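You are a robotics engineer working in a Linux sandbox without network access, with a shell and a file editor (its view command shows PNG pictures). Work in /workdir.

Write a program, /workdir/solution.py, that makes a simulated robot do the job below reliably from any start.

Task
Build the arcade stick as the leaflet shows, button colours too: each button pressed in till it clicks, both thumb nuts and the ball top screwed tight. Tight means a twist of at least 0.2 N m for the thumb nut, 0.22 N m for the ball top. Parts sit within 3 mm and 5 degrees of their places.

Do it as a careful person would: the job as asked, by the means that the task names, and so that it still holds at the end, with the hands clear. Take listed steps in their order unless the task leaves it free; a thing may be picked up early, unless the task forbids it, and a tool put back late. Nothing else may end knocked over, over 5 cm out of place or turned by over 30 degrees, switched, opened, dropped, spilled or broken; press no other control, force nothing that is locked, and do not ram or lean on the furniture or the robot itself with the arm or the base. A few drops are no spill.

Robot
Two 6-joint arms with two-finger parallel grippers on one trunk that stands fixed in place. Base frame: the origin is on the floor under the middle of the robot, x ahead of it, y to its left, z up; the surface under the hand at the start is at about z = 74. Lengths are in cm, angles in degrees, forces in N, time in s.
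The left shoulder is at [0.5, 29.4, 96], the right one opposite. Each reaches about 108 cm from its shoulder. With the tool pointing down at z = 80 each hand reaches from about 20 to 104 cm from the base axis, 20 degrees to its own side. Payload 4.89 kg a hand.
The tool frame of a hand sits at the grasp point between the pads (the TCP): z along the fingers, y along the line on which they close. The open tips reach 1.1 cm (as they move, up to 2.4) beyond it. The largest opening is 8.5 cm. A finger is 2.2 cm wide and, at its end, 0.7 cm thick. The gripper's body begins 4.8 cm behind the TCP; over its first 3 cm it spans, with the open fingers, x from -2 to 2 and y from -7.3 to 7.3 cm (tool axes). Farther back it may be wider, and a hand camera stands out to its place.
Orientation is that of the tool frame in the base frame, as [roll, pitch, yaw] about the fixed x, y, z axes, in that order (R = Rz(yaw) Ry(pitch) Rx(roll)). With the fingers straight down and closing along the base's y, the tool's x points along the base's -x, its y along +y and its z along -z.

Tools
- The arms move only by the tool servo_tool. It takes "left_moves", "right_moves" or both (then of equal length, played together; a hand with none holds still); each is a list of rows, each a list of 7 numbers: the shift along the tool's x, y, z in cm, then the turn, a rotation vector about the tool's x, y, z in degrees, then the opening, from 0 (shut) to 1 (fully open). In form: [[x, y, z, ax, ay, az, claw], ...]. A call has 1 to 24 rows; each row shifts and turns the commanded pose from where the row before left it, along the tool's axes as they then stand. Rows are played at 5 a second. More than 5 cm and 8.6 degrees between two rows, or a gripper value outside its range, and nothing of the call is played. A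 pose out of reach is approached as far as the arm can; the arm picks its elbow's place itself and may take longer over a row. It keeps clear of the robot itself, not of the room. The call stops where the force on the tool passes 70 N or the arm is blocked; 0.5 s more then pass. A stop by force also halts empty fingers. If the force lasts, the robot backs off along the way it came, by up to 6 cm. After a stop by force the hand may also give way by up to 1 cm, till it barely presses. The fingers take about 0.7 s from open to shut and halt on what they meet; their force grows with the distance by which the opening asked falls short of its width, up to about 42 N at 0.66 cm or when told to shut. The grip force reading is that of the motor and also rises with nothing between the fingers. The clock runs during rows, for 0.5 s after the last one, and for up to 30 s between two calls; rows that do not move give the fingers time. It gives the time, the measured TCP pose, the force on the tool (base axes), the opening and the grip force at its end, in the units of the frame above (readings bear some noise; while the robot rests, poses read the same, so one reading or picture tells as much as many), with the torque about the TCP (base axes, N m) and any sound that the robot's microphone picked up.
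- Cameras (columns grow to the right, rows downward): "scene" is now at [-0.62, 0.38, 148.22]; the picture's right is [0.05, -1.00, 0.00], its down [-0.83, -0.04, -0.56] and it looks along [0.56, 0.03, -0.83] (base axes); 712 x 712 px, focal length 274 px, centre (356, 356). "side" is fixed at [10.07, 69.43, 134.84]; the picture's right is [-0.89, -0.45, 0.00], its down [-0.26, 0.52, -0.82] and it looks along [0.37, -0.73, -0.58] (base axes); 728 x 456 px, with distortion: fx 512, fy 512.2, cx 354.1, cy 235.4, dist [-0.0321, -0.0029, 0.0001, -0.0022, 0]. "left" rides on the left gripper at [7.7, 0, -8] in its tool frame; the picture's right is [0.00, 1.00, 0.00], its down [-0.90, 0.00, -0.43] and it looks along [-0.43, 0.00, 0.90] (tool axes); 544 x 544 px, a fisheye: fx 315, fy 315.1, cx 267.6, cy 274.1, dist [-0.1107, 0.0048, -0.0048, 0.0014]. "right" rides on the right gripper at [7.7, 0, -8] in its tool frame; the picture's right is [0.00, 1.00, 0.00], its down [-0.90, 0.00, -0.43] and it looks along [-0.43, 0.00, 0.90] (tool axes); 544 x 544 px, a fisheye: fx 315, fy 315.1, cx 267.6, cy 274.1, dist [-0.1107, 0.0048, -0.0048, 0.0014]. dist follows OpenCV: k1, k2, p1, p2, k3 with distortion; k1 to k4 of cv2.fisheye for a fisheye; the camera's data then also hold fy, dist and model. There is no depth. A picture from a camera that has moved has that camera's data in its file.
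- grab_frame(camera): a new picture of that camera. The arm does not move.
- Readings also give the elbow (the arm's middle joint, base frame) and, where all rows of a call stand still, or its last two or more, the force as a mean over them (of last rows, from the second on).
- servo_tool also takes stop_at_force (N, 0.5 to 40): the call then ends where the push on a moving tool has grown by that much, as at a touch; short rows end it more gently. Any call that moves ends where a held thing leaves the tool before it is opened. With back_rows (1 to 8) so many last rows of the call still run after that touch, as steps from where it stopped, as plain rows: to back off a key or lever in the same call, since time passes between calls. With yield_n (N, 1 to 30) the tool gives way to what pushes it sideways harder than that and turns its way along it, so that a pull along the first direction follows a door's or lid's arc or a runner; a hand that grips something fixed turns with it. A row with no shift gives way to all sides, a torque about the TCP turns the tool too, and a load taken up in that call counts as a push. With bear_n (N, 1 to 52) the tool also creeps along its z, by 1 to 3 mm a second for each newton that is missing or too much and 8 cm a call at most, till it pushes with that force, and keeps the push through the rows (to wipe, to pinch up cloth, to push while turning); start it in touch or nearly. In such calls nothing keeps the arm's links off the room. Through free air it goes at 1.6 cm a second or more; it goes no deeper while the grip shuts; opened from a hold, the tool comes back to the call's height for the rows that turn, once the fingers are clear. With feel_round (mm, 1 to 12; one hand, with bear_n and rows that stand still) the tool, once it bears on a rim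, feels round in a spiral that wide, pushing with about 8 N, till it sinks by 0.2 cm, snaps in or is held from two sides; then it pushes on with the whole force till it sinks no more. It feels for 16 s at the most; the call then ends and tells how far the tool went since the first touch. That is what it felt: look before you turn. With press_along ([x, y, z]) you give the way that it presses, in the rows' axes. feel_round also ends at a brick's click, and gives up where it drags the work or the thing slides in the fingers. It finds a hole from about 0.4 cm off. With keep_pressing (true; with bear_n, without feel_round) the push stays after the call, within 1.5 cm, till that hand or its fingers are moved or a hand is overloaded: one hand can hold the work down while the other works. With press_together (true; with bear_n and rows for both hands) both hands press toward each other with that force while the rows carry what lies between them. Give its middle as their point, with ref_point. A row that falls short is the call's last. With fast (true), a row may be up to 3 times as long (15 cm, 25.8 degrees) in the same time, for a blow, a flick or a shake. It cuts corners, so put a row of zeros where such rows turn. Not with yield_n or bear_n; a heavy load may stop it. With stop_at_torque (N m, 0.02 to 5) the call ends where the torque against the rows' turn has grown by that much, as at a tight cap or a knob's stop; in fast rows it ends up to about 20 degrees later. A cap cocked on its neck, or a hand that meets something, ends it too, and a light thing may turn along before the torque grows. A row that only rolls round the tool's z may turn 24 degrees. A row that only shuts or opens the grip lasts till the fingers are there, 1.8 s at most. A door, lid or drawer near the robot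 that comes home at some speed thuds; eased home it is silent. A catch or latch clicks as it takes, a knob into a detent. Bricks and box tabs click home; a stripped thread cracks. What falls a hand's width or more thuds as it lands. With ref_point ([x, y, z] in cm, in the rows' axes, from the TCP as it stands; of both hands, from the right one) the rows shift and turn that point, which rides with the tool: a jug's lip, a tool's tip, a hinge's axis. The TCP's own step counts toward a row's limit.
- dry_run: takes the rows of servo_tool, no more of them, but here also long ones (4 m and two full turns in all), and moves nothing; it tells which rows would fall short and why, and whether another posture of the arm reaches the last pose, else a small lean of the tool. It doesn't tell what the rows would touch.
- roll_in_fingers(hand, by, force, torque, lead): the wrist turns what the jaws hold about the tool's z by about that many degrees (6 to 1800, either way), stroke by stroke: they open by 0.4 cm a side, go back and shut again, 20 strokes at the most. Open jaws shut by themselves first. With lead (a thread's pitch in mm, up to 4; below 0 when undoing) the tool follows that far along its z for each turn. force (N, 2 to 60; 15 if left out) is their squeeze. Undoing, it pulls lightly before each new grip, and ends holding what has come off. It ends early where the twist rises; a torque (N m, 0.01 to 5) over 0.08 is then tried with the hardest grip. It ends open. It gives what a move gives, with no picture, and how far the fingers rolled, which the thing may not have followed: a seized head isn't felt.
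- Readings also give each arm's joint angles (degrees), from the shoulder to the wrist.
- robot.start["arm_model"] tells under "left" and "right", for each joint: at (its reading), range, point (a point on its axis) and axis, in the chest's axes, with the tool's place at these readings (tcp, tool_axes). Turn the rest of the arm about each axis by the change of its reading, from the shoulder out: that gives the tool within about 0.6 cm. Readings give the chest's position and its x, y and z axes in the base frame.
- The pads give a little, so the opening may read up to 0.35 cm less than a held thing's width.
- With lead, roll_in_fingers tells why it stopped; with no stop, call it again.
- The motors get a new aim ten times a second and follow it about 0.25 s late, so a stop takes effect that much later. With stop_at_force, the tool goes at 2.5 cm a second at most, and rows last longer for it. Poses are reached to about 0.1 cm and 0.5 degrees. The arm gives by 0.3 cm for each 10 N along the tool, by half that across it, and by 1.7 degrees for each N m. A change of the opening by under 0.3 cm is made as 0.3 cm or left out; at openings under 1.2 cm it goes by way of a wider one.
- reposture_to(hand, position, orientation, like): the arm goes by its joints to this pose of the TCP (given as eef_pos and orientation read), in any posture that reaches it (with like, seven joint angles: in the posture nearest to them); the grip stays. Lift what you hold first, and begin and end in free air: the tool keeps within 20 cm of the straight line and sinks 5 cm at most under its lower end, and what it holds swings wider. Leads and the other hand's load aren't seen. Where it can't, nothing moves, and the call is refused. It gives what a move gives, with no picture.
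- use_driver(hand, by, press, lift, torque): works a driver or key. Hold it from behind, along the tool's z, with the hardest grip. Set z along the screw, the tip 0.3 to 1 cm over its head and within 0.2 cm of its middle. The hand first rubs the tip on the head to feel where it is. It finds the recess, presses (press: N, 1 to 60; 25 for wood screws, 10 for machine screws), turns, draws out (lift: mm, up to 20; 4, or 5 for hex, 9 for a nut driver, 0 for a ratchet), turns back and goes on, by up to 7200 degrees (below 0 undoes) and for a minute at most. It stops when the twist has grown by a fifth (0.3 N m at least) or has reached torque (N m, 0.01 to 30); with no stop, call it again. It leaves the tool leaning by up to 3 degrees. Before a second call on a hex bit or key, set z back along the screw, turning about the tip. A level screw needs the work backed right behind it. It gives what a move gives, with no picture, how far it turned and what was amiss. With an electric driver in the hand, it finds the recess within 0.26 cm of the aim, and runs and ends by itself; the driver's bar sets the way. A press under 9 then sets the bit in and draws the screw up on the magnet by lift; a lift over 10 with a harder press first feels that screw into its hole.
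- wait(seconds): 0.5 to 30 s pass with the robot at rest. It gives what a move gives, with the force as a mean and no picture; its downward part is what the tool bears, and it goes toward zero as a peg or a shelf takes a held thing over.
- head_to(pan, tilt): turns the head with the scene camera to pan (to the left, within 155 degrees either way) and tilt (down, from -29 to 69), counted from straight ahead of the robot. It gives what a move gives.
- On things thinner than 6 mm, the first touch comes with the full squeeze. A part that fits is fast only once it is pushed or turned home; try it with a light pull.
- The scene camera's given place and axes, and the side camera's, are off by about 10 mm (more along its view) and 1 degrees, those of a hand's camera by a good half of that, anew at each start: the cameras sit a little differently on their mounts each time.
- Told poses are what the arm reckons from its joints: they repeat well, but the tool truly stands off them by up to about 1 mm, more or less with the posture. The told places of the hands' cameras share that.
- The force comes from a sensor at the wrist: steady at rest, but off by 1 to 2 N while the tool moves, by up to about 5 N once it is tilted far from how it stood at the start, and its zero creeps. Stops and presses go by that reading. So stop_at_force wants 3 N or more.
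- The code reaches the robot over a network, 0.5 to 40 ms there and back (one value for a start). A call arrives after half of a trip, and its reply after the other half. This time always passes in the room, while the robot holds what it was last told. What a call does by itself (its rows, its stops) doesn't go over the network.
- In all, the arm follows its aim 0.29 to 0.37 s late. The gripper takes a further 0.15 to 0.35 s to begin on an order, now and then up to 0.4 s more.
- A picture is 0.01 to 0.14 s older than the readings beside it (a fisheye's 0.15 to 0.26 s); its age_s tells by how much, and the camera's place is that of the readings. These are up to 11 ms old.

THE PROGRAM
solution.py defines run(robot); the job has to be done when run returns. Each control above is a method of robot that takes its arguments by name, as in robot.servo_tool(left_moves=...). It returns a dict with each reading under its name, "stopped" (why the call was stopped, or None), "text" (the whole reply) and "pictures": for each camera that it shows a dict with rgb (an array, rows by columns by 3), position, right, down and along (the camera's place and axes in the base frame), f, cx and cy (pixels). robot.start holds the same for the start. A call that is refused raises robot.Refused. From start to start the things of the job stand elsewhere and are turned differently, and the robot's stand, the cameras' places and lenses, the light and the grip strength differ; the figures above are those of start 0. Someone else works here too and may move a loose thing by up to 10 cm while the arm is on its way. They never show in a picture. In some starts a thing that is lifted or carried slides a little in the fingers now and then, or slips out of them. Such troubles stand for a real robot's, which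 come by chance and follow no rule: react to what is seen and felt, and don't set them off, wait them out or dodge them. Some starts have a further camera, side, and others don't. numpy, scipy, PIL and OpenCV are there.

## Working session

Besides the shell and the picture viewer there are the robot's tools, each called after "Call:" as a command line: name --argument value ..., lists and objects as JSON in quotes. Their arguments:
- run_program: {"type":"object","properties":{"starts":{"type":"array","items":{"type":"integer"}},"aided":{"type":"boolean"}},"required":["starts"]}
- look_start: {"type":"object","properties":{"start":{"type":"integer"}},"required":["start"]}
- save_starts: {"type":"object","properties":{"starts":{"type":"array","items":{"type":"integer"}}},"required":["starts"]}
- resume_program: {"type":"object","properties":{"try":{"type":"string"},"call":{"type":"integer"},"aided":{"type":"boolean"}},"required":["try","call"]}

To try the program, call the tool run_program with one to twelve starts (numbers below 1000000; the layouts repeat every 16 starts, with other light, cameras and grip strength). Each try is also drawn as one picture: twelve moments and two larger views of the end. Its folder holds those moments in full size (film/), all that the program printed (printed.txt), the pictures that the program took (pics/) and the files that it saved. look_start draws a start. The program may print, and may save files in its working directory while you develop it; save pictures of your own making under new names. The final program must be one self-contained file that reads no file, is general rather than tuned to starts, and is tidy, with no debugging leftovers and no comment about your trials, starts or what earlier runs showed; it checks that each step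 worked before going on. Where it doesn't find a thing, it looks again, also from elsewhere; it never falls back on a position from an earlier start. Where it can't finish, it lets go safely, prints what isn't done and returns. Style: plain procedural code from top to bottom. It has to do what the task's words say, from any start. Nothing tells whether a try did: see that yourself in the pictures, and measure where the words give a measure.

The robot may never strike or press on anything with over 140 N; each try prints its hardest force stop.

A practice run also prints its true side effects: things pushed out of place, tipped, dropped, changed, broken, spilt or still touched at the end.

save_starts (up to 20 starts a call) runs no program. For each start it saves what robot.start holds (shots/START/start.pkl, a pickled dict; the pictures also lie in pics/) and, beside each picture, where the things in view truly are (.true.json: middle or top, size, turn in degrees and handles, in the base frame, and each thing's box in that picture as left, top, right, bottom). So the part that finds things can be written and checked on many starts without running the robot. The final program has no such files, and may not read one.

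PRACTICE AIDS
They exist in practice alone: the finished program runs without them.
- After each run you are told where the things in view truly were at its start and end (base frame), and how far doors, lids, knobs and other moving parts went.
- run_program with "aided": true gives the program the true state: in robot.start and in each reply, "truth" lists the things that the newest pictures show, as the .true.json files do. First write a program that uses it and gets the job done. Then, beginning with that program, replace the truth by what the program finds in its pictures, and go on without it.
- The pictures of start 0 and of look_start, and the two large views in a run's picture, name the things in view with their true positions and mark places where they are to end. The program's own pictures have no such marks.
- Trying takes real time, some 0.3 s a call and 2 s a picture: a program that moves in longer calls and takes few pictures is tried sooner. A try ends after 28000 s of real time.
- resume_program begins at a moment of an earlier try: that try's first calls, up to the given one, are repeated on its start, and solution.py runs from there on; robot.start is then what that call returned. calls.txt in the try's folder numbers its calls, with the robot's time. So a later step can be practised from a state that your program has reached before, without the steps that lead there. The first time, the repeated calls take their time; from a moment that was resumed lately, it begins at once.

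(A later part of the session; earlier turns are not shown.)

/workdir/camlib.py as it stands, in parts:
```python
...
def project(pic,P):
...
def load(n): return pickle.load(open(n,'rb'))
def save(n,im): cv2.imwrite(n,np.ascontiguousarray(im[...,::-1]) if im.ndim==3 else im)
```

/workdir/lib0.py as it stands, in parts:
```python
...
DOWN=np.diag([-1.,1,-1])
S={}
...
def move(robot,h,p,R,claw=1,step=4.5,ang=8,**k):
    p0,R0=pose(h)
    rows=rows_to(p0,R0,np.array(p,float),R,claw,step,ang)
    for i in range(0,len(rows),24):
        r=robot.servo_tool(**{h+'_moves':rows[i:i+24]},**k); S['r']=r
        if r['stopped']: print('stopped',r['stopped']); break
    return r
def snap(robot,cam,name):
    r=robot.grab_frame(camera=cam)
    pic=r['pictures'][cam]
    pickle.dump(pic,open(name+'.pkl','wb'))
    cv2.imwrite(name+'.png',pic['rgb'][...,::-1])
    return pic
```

Call:
run_program --starts '[0]' --aided true

```text
start 0: the program ran to its end; ended at 44 s after 50 calls; force stops 0; side effects: none; picture: runs/003_start0/film.png
truly, at the start (base frame, cm): encoder board middle [40.0, 3.5, 75.2], turned -90.0 degrees; lever unit middle [34.6, 13.3, 78.6], turned -5.0 degrees; top panel middle [51.5, 30.5, 76.6], turned 0.0 degrees; shaft sleeve middle [44.1, -3.2, 76.2], turned 37.0 degrees; dust washer middle [44.2, -26.5, 75.7], turned -90.0 degrees; thumb nut middle [43.8, -20.5, 75.3], turned -55.0 degrees; thumb nut middle [36.4, -7.7, 75.3], turned -123.0 degrees; ball top middle [35.3, -17.8, 76.3], turned -64.0 degrees; blue arcade button middle [56.6, -20.0, 76.0], turned -90.0 degrees; blue arcade button middle [47.3, -31.7, 76.0], turned 79.0 degrees; red arcade button middle [62.8, -13.5, 76.0], turned -90.0 degrees; red arcade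 button middle [50.4, -20.0, 76.0], turned -90.0 degrees; yellow arcade button middle [72.2, -23.4, 75.4], turned -12.0 degrees; yellow arcade button middle [48.1, -12.9, 76.0], turned -173.0 degrees; green arcade button middle [56.6, -26.5, 76.0], turned -90.0 degrees; green arcade button middle [62.8, -20.0, 76.0], turned -90.0 degrees
truly, at the end (base frame, cm): encoder board middle [40.0, 3.5, 75.2], turned -90.0 degrees; lever unit middle [34.6, 13.3, 78.6], turned -5.0 degrees; top panel middle [51.5, 30.5, 76.6], turned 0.0 degrees; shaft sleeve middle [44.1, -3.2, 76.2], turned 37.0 degrees; dust washer middle [44.2, -26.5, 75.7], turned -90.0 degrees; thumb nut middle [43.8, -20.5, 75.3], turned -55.0 degrees; thumb nut middle [36.4, -7.7, 75.3], turned -123.0 degrees; ball top middle [35.3, -17.8, 76.3], turned -64.0 degrees; blue arcade button middle [56.6, -20.0, 76.0], turned -90.0 degrees; blue arcade button middle [47.3, -31.7, 76.0], turned 79.0 degrees; red arcade button middle [62.8, -13.5, 76.0], turned -90.0 degrees; red arcade button middle [50.4, -20.0, 76.0], turned -90.0 degrees; yellow arcade button middle [72.2, -23.4, 75.4], turned -12.0 degrees; yellow arcade button middle [48.1, -12.9, 76.0], turned -173.0 degrees; green arcade button middle [56.6, -26.5, 76.0], turned -90.0 degrees; green arcade button middle [62.8, -20.0, 76.0], turned -90.0 degrees
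[79.05, 21.77, 99.35] [-179.8, 33.8, -169.8] [-0.9, -0.9, 1.0] 2.1
[80.88, 11.94, 99.25] [179.7, 34.3, -170.1] [-0.9, -1.0, 0.9] 4.2
[82.7, 1.07, 99.21] [179.9, 33.9, -170.1] [-1.0, -0.7, 0.9] 5.9
[84.55, -8.81, 99.33] [-179.8, 34.0, -169.8] [-1.2, -1.0, 0.2] 7.3
[80.32, -9.54, 91.45] [-179.7, 34.0, -169.8] [-0.2, -0.7, 1.0] 9.4
[78.46, 0.33, 91.44] [179.9, 33.9, -170.1] [-1.1, -1.0, 1.2] 10.7
[76.68, 11.12, 91.3] [-180.0, 34.1, -170.2] [-0.5, -0.7, 1.0] 12.0
[74.87, 21.02, 91.42] [-180.0, 34.1, -170.2] [-0.8, -1.0, 0.7] 13.3
[71.7, 20.44, 85.43] [179.7, 20.1, -169.9] [-0.9, -0.6, 0.2] 14.4
[73.52, 10.6, 85.38] [-179.9, 19.8, -169.8] [-0.5, -0.5, -0.1] 15.7
[75.29, -0.29, 85.49] [-179.9, 19.9, -169.8] [-0.4, -0.6, 0.4] 17.0
[77.17, -9.92, 85.34] [179.9, 19.9, -170.1] [-0.9, -0.7, 0.0] 19.1
```

```bash
cd /workdir; python3 -c "
import cv2,numpy as np
ims=[cv2.resize(cv2.imread(f'runs/003_start0/L{i}.png')[::-1,::-1][140:400,130:420],None,fx=2,fy=2,interpolation=cv2.INTER_CUBIC) for i in [0,1,2,3,7,6,5,4,8,9,10,11]]
cv2.imwrite('tmp/a.png',np.vstack([np.hstack(ims[i*3:i*3+3]) for i in range(2)]))
cv2.imwrite('tmp/b.png',np.vstack([np.hstack(ims[i*3:i*3+3]) for i in range(2,4)]))
for k in 'PQ':
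  ims=[cv2.resize(cv2.imread(f'runs/003_start0/{k}{i}.png')[::-1,::-1],None,fx=1.5,fy=1.5,interpolation=cv2.INTER_CUBIC) for i in range(4)]
  cv2.imwrite(f'tmp/{k}.png',np.vstack([np.hstack(ims[i*2:i*2+2]) for i in range(2)]))
"
```

```text
(no output)
```

View /workdir/tmp/a.png

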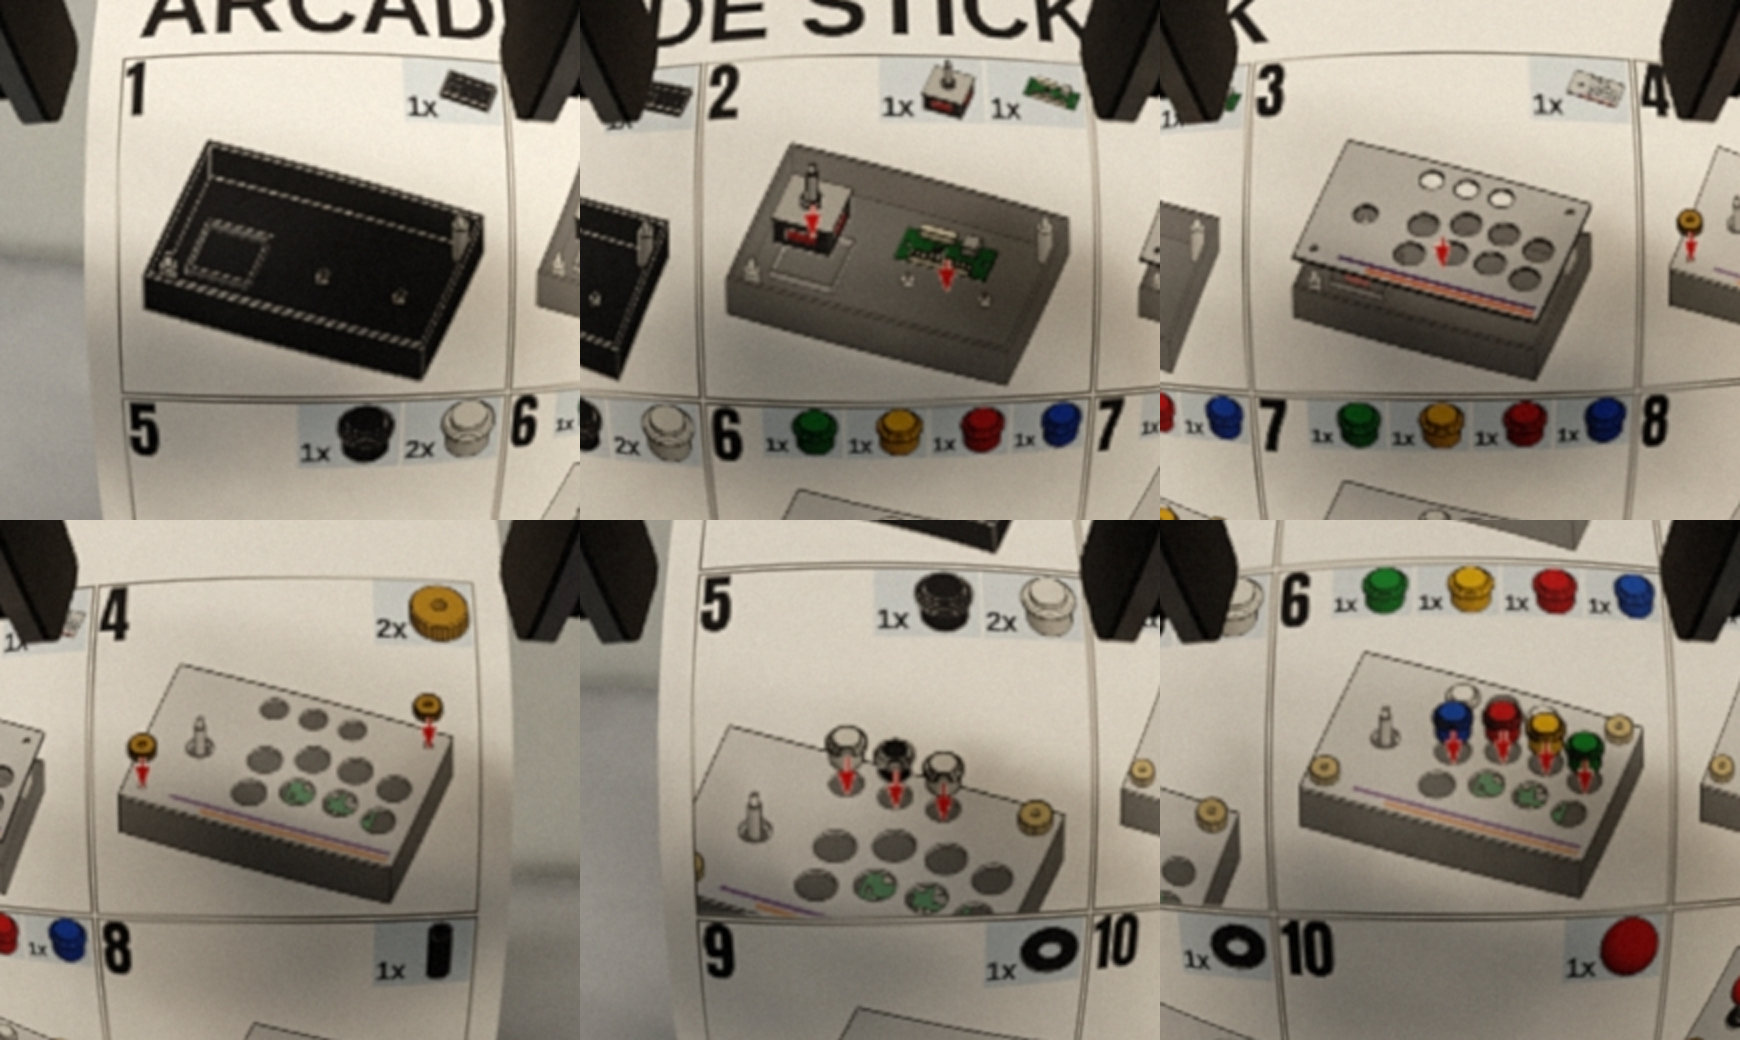

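View /workdir/tmp/b.png

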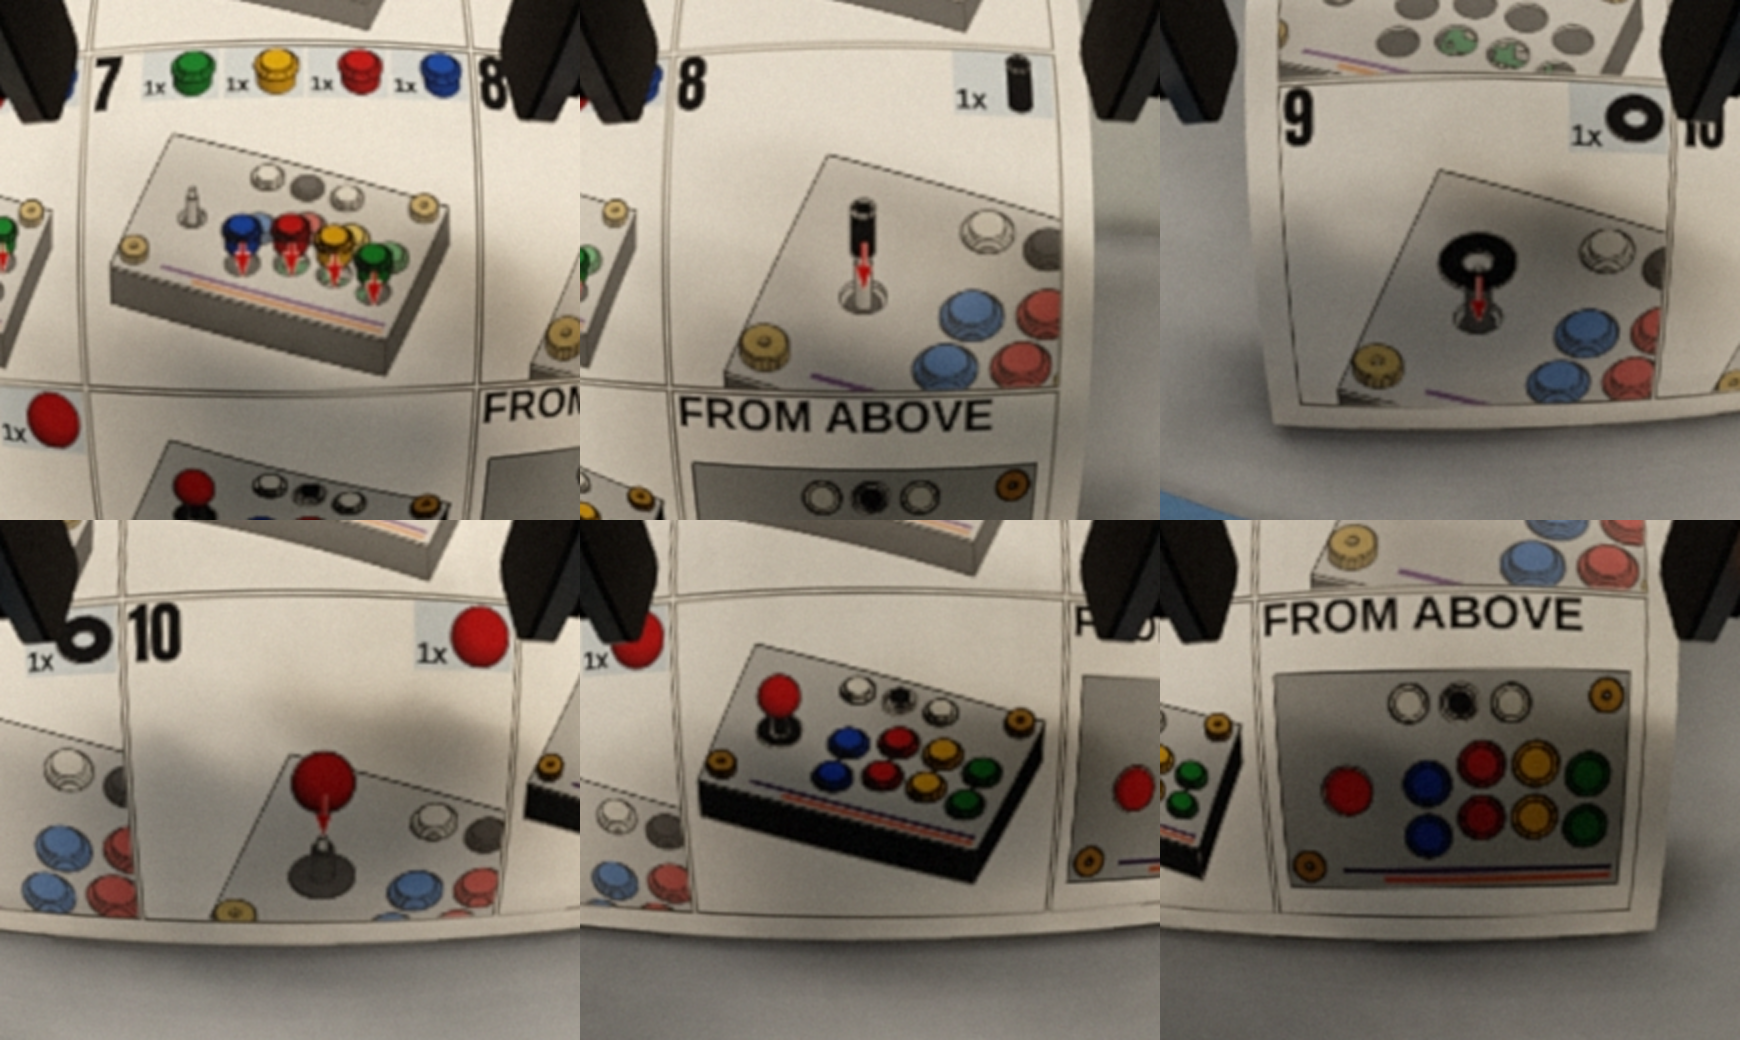

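View /workdir/tmp/P.png

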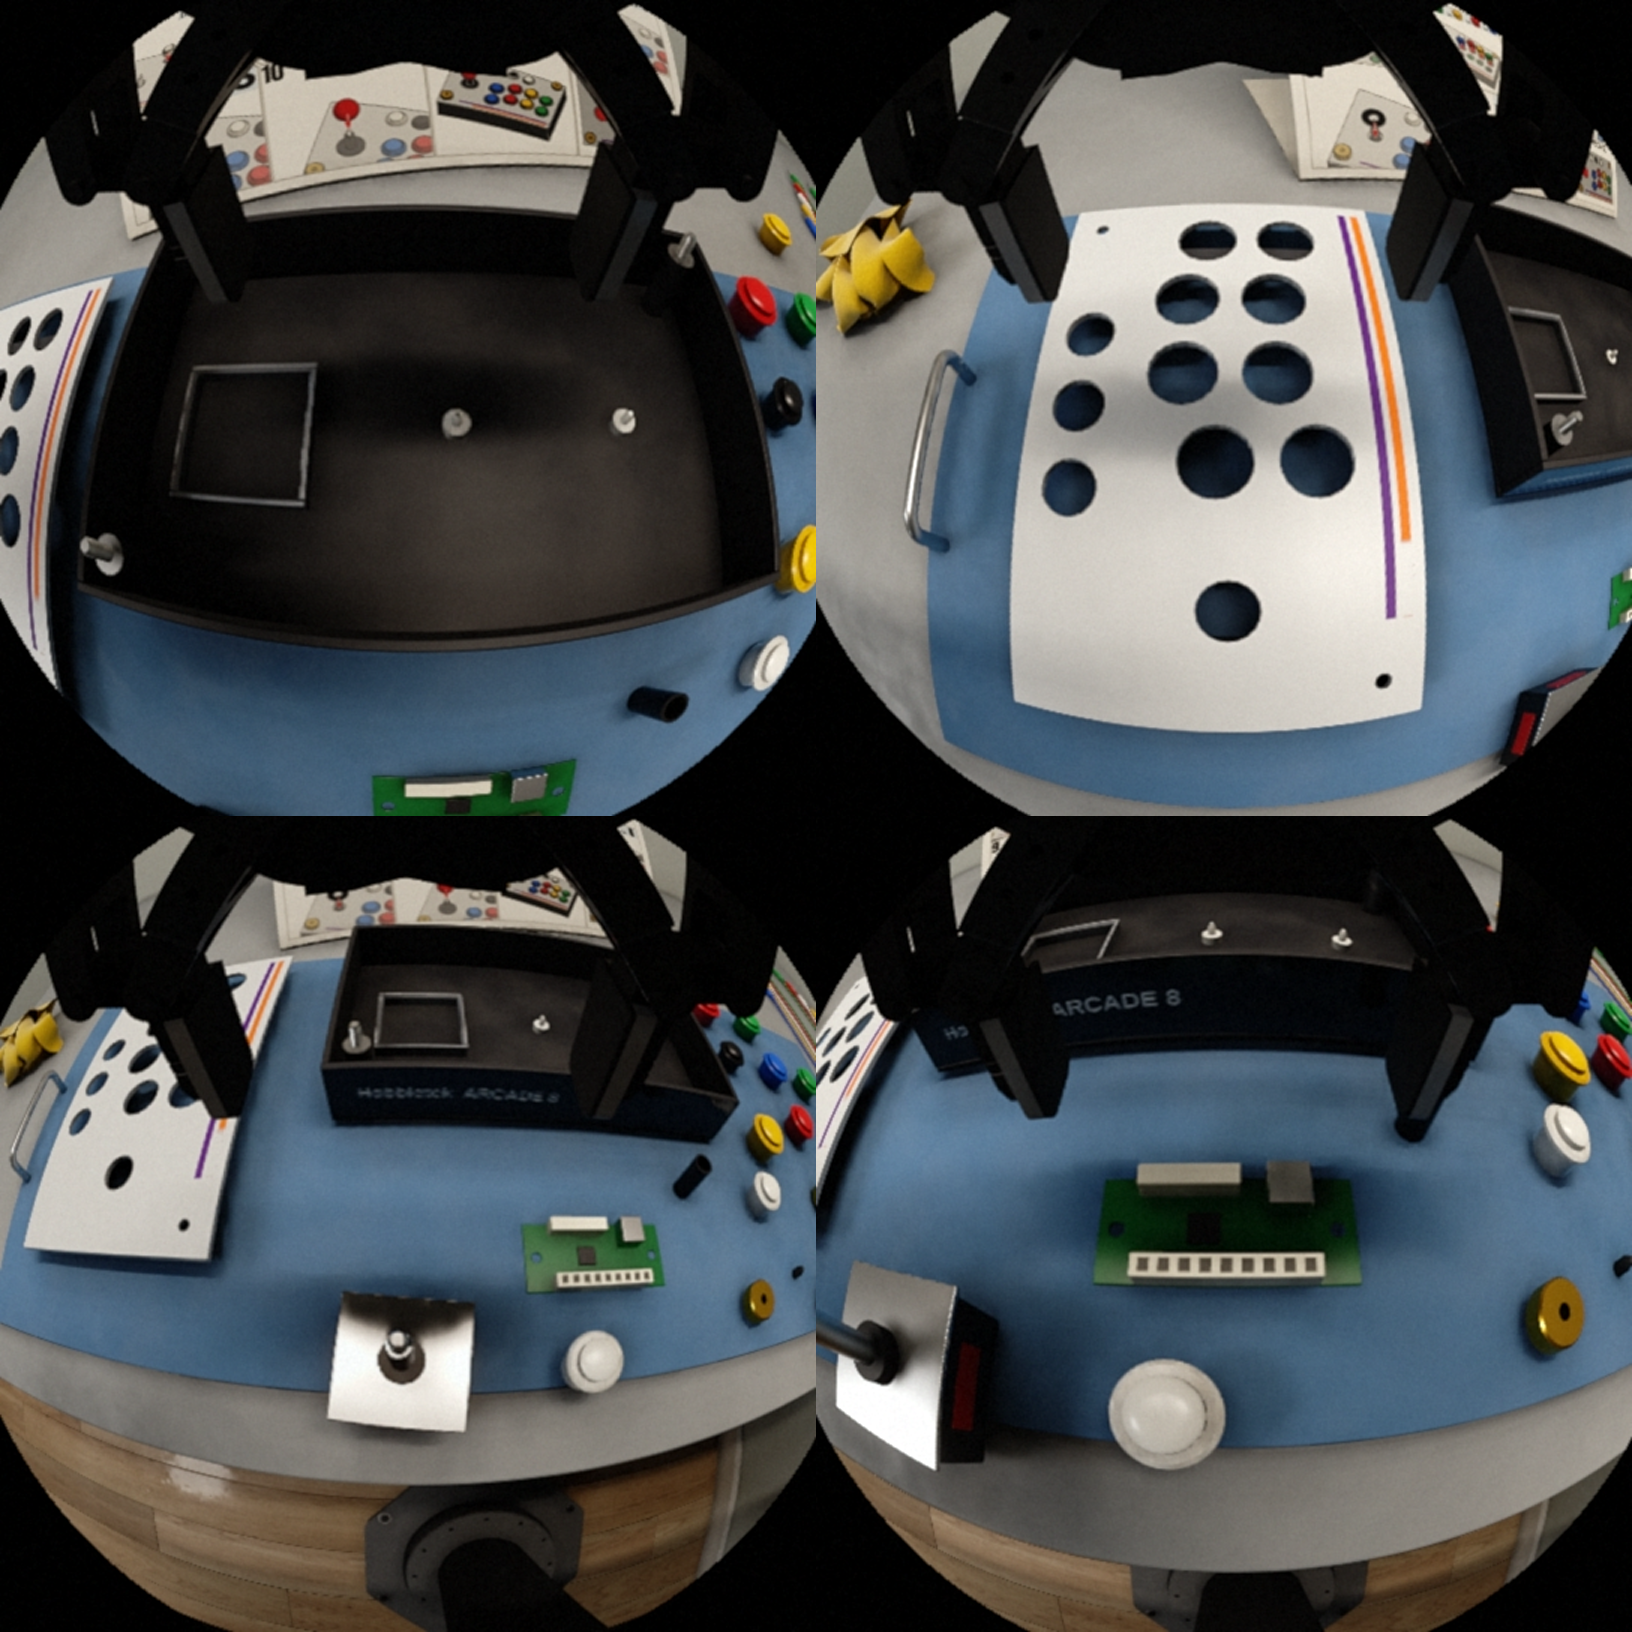

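View /workdir/tmp/Q.png

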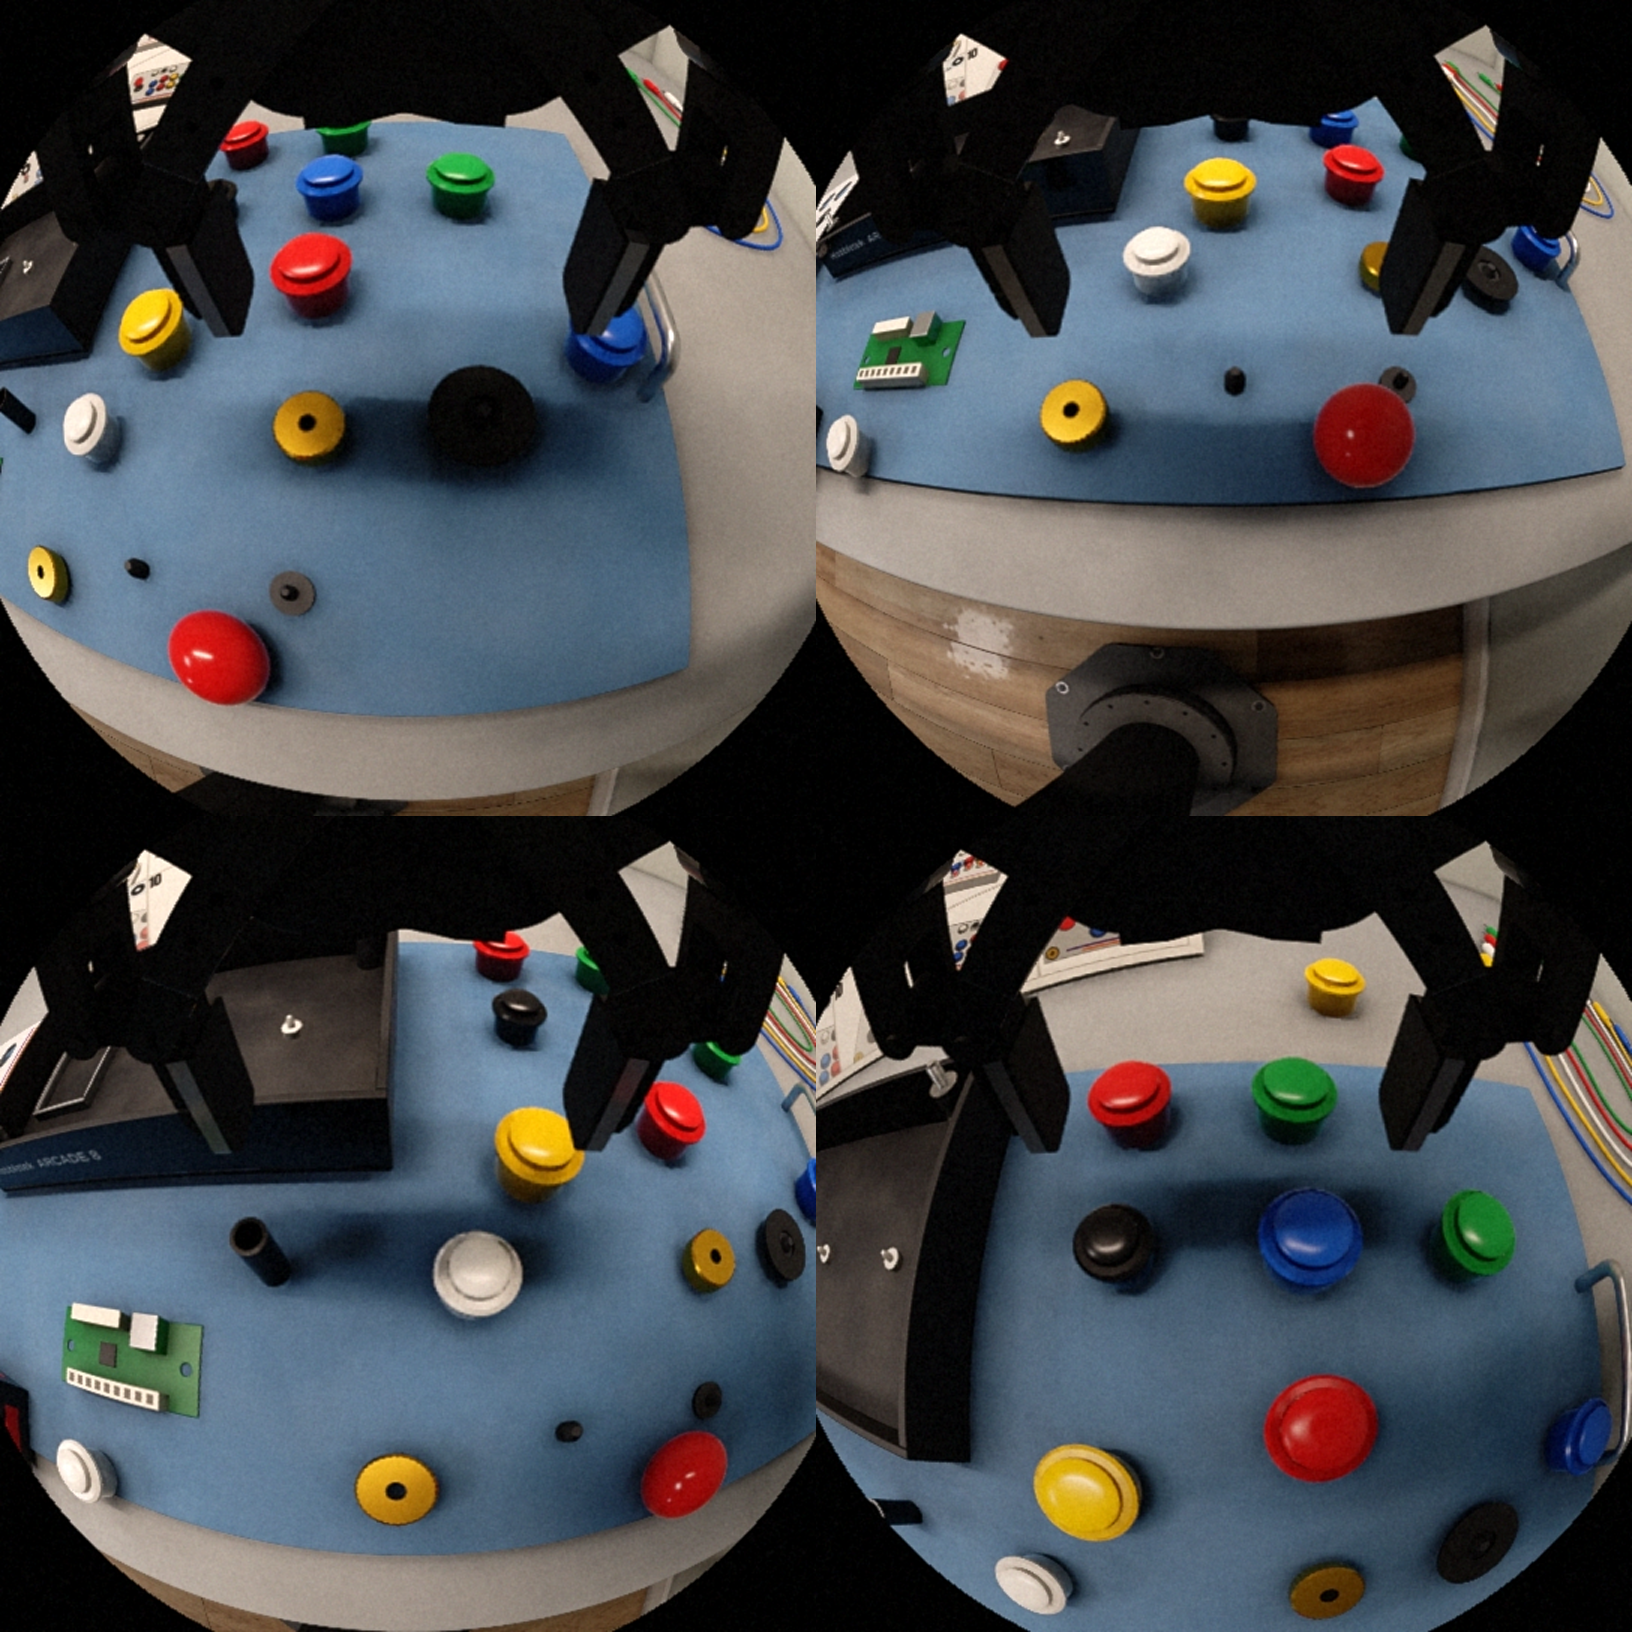

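```bash
cd /workdir; cat > tmp/leaf.py <<'E'
import sys; sys.path.insert(0,'.')
from camlib import *
ims=[]
for s in range(16):
    d=load(f'shots/{s}/start.pkl'); t=[t for t in json.load(open(f'shots/{s}/pics/000_scene.true.json'))['things'] if t['name']=='dust washer'][0]
    o=np.array(t['centre'])-[44.2,-26.5,75.7]
    pic=d['pictures']['scene']; c=project(pic,o+[78,-4,80]).astype(int); k=int(pic['f']/5.5)
    ims.append(cv2.resize(pic['rgb'][c[1]-k//2:c[1]+k//2,c[0]-k:c[0]+k],(400,200),interpolation=cv2.INTER_CUBIC))
save('tmp/a.png',np.vstack([np.hstack(ims[i*4:i*4+4]) for i in range(4)]))
E
python3 tmp/leaf.py
cat > sol_body.py <<'E'
def show(tag,r,h='left'):
    print(tag,r['t'],r[h+'_eef_pos'],r[h+'_orientation'],r[h+'_contact_force'],r[h+'_finger_gap'],r[h+'_finger_force'],r['stopped'])
def run(robot):
    S['r']=robot.start
    sv=lambda rows,**k: S.__setitem__('r',robot.servo_tool(left_moves=rows,**k)) or S['r']
    r=move(robot,'left',[40,-10,92],DOWN); show('moved',r)
    for i in range(3): r=robot.wait(seconds=.5); show('wait',r)
    for i in range(3): r=sv([[0,0,0,0,0,0,1]]); show('zero',r)
    for i in range(5): r=move(robot,'left',[40,-10,92],DOWN); show('corr',r)
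    for i in range(8): r=sv([[0.02,0,0,0,0,0,1]]); show('x.02',r)
    for i in range(8): r=sv([[0,0.05,0,0,0,0,1]]); show('y.05',r)
    for i in range(8): r=sv([[0,-0.05,0,0,0,0,1]]); show('y-.05',r)
    for i in range(4): r=sv([[0,0,0,0,0.2,0,1]]); show('ry.2',r)
    r=move(robot,'left',[40,-8,92],DOWN); show('moved',r)
    for i in range(3): r=move(robot,'left',[40,-8,92],DOWN); show('corr',r)
    move(robot,'left',[40,20,92],DOWN)
    move(robot,'left',[36,44,92],DOWN)
    for c in [1,.8,.6,.4,.2,.1,0]:
        r=sv([[0,0,0,0,0,0,c]]); show('claw %s'%c,r)
        move(robot,'left',[45,52,78],DOWN,claw=c)
        snap(robot,'left','G%d'%(c*10))
        r=sv([[0,0,.2,0,0,0,c]]*20,stop_at_force=4); show('touch',r); print(r['text'][:0])
        r=robot.wait(seconds=.5); S['r']=r; show('wait',r)
        r=sv([[0,0,0,0,0,0,c]]); show('zero',r)
        r=sv([[0,0,-2,0,0,0,c]]); show('up',r)
    print(r['text'])
E
cat lib0.py sol_body.py > solution.py
```

```text
(no output)
```

View /workdir/tmp/a.png

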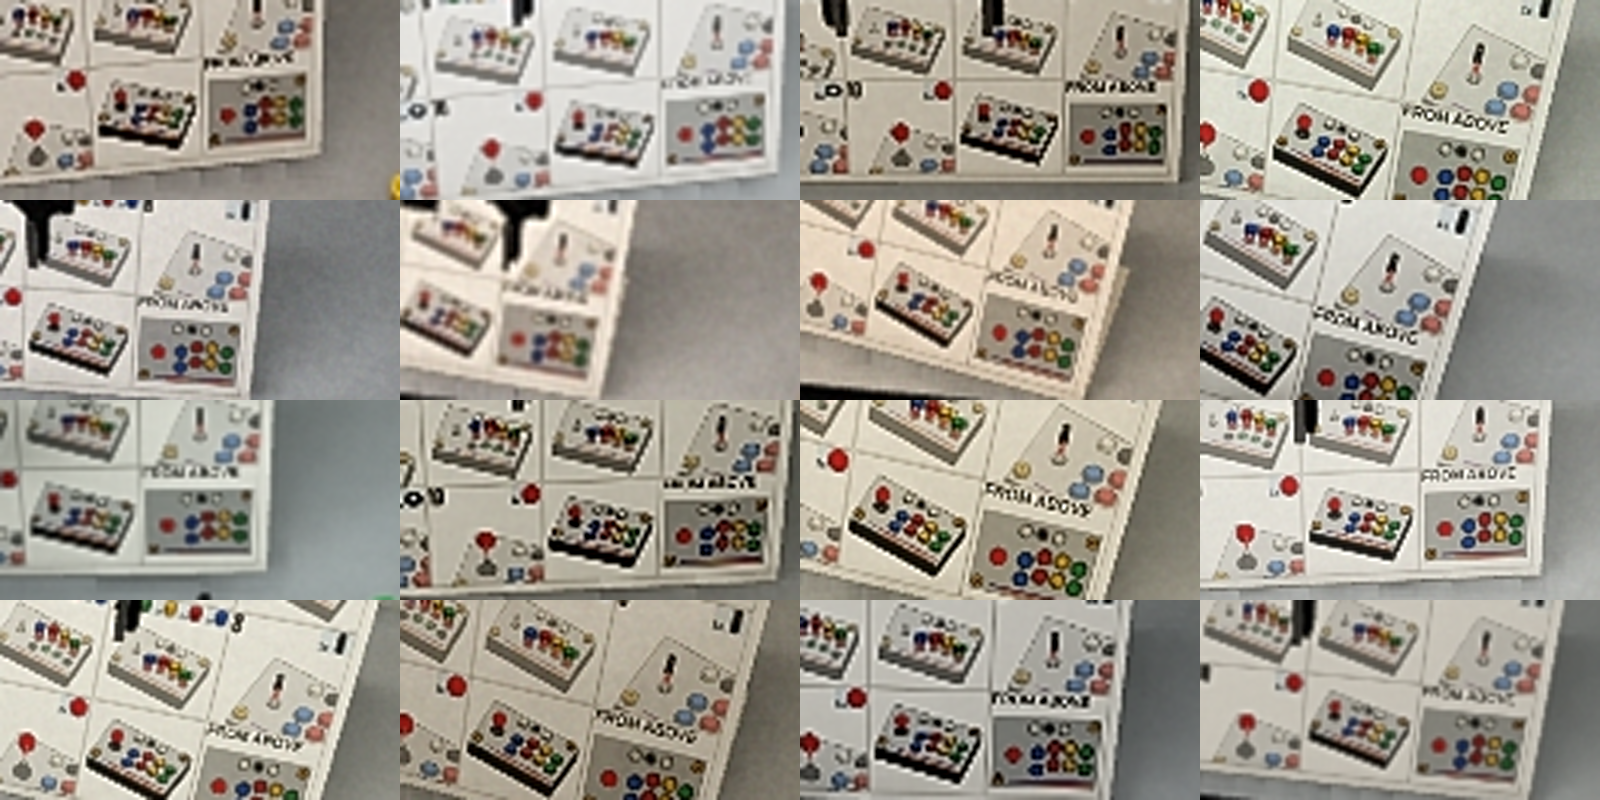

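Call:
run_program --starts '[0]'

```text
start 0: the program ran to its end; ended at 97 s after 95 calls; force stops 0; side effects: none; picture: runs/004_start0/film.png
truly, at the start (base frame, cm): encoder board middle [40.0, 3.5, 75.2], turned -90.0 degrees; lever unit middle [34.6, 13.3, 78.6], turned -5.0 degrees; top panel middle [51.5, 30.5, 76.6], turned 0.0 degrees; shaft sleeve middle [44.1, -3.2, 76.2], turned 37.0 degrees; dust washer middle [44.2, -26.5, 75.7], turned -90.0 degrees; thumb nut middle [43.8, -20.5, 75.3], turned -55.0 degrees; thumb nut middle [36.4, -7.7, 75.3], turned -123.0 degrees; ball top middle [35.3, -17.8, 76.3], turned -64.0 degrees; blue arcade button middle [56.6, -20.0, 76.0], turned -90.0 degrees; blue arcade button middle [47.3, -31.7, 76.0], turned 79.0 degrees; red arcade button middle [62.8, -13.5, 76.0], turned -90.0 degrees; red arcade button middle [50.4, -20.0, 76.0], turned -90.0 degrees; yellow arcade button middle [72.2, -23.4, 75.4], turned -12.0 degrees; yellow arcade button middle [48.1, -12.9, 76.0], turned -173.0 degrees; green arcade button middle [56.6, -26.5, 76.0], turned -90.0 degrees; green arcade button middle [62.8, -20.0, 76.0], turned -90.0 degrees
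truly, at the end (base frame, cm): encoder board middle [40.0, 3.5, 75.2], turned -90.0 degrees; lever unit middle [34.6, 13.3, 78.6], turned -5.0 degrees; top panel middle [51.5, 30.5, 76.6], turned 0.0 degrees; shaft sleeve middle [44.1, -3.2, 76.2], turned 37.0 degrees; dust washer middle [44.2, -26.5, 75.7], turned -90.0 degrees; thumb nut middle [43.8, -20.5, 75.3], turned -55.0 degrees; thumb nut middle [36.4, -7.7, 75.3], turned -123.0 degrees; ball top middle [35.3, -17.8, 76.3], turned -64.0 degrees; blue arcade button middle [56.6, -20.0, 76.0], turned -90.0 degrees; blue arcade button middle [47.3, -31.7, 76.0], turned 79.0 degrees; red arcade button middle [62.8, -13.5, 76.0], turned -90.0 degrees; red arcade button middle [50.4, -20.0, 76.0], turned -90.0 degrees; yellow arcade button middle [72.2, -23.4, 75.4], turned -12.0 degrees; yellow arcade button middle [48.1, -12.9, 76.0], turned -173.0 degrees; green arcade button middle [56.6, -26.5, 76.0], turned -90.0 degrees; green arcade button middle [62.8, -20.0, 76.0], turned -90.0 degrees
] [-0.1, -0.1, -0.3] 1.71 0.1 None
touch 79.3 [44.99, 51.96, 76.42] [-179.9, 0.2, 179.9] [-0.4, 0.0, 0.3] 1.71 0.0 stopped in row 10 (left hand): the force on the tool changed by as much as was asked; the commanded pose now lies on the row's line, as far along as the tool got

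wait 80.3 [44.99, 51.96, 76.42] [-179.9, 0.2, 179.9] [-0.6, 0.0, 0.0] 1.71 0.0 None
zero 81.2 [44.99, 51.96, 76.42] [-179.9, 0.2, 179.9] [-0.8, 0.0, 0.0] 1.71 0.1 None
up 82.0 [45.0, 51.99, 78.42] [-179.9, 0.3, 179.9] [-0.2, 0.0, -0.7] 1.71 0.2 None
claw 0.1 83.2 [44.99, 51.97, 78.44] [-179.9, 0.3, 179.9] [0.1, -0.1, -0.7] 0.87 0.1 None
touch 86.6 [44.99, 52.07, 76.45] [179.7, -0.2, 180.0] [-0.3, -0.2, 0.1] 0.87 0.0 stopped in row 10 (left hand): the force on the tool changed by as much as was asked; the commanded pose now lies on the row's line, as far along as the tool got

wait 87.7 [44.99, 52.07, 76.45] [179.6, -0.2, 179.9] [-0.6, -0.1, -0.3] 0.87 0.1 None
zero 88.5 [44.99, 52.07, 76.45] [179.6, -0.2, 179.9] [-0.4, -0.1, -0.3] 0.87 0.1 None
up 89.3 [45.02, 52.07, 78.44] [179.6, -0.2, 179.9] [-0.3, 0.0, -0.7] 0.87 0.0 None
claw 0 90.5 [45.01, 52.04, 78.44] [179.8, -0.2, -179.9] [-0.6, 0.0, -0.6] 0.0 33.9 None
touch 94.0 [45.0, 51.94, 76.39] [179.8, -0.2, -179.9] [0.4, -0.4, 0.7] 0.0 33.9 stopped in row 10 (left hand): the force on the tool changed by as much as was asked; the commanded pose now lies on the row's line, as far along as the tool got

wait 95.0 [45.0, 51.94, 76.39] [179.8, -0.2, -179.9] [0.1, -0.3, 0.4] 0.0 33.5 None
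zero 95.9 [45.0, 51.95, 76.39] [179.8, -0.2, -179.9] [0.2, -0.4, 0.3] 0.0 33.9 None
up 96.7 [45.05, 51.98, 78.36] [-179.9, 0.0, -179.9] [-0.1, 0.0, -0.9] 0.0 34.5 None
t: 96.7
left_eef_pos: [45.05, 51.98, 78.36]
left_orientation: [-179.9, 0.0, -179.9]
left_contact_force: [-0.1, 0.0, -0.9]
left_torque: [0.02, -0.01, 0.0]
left_finger_gap: 0.0
left_finger_force: 34.5
left_joint angles: [-33.8, 13.4, 0.0, 139.0, 152.4, 89.9, -33.7]
left_elbow: [14.6, 46.91, 137.29]
right_eef_pos: [52.67, -31.94, 103.67]
right_orientation: [-179.8, 0.2, -179.8]
right_contact_force: [0.1, -0.4, 0.2]
right_torque: [0.07, 0.01, 0.01]
right_finger_gap: 8.51
right_finger_force: 0.0
right_joint angles: [-4.1, -2.7, 0.0, 108.4, 106.0, 90.2, -4.2]
right_elbow: [3.99, -41.19, 138.5]
left joints allow a turn about the tool's z of: [140.0, -200.0]
chest position: [0.01, 0.02, 95.99]
chest axes: [[1.0, 0.0, -0.0001], [0.0, 1.0, -0.0001], [0.0001, 0.0001, 1.0]]
head pan, tilt: [2.7, 55.7]
```

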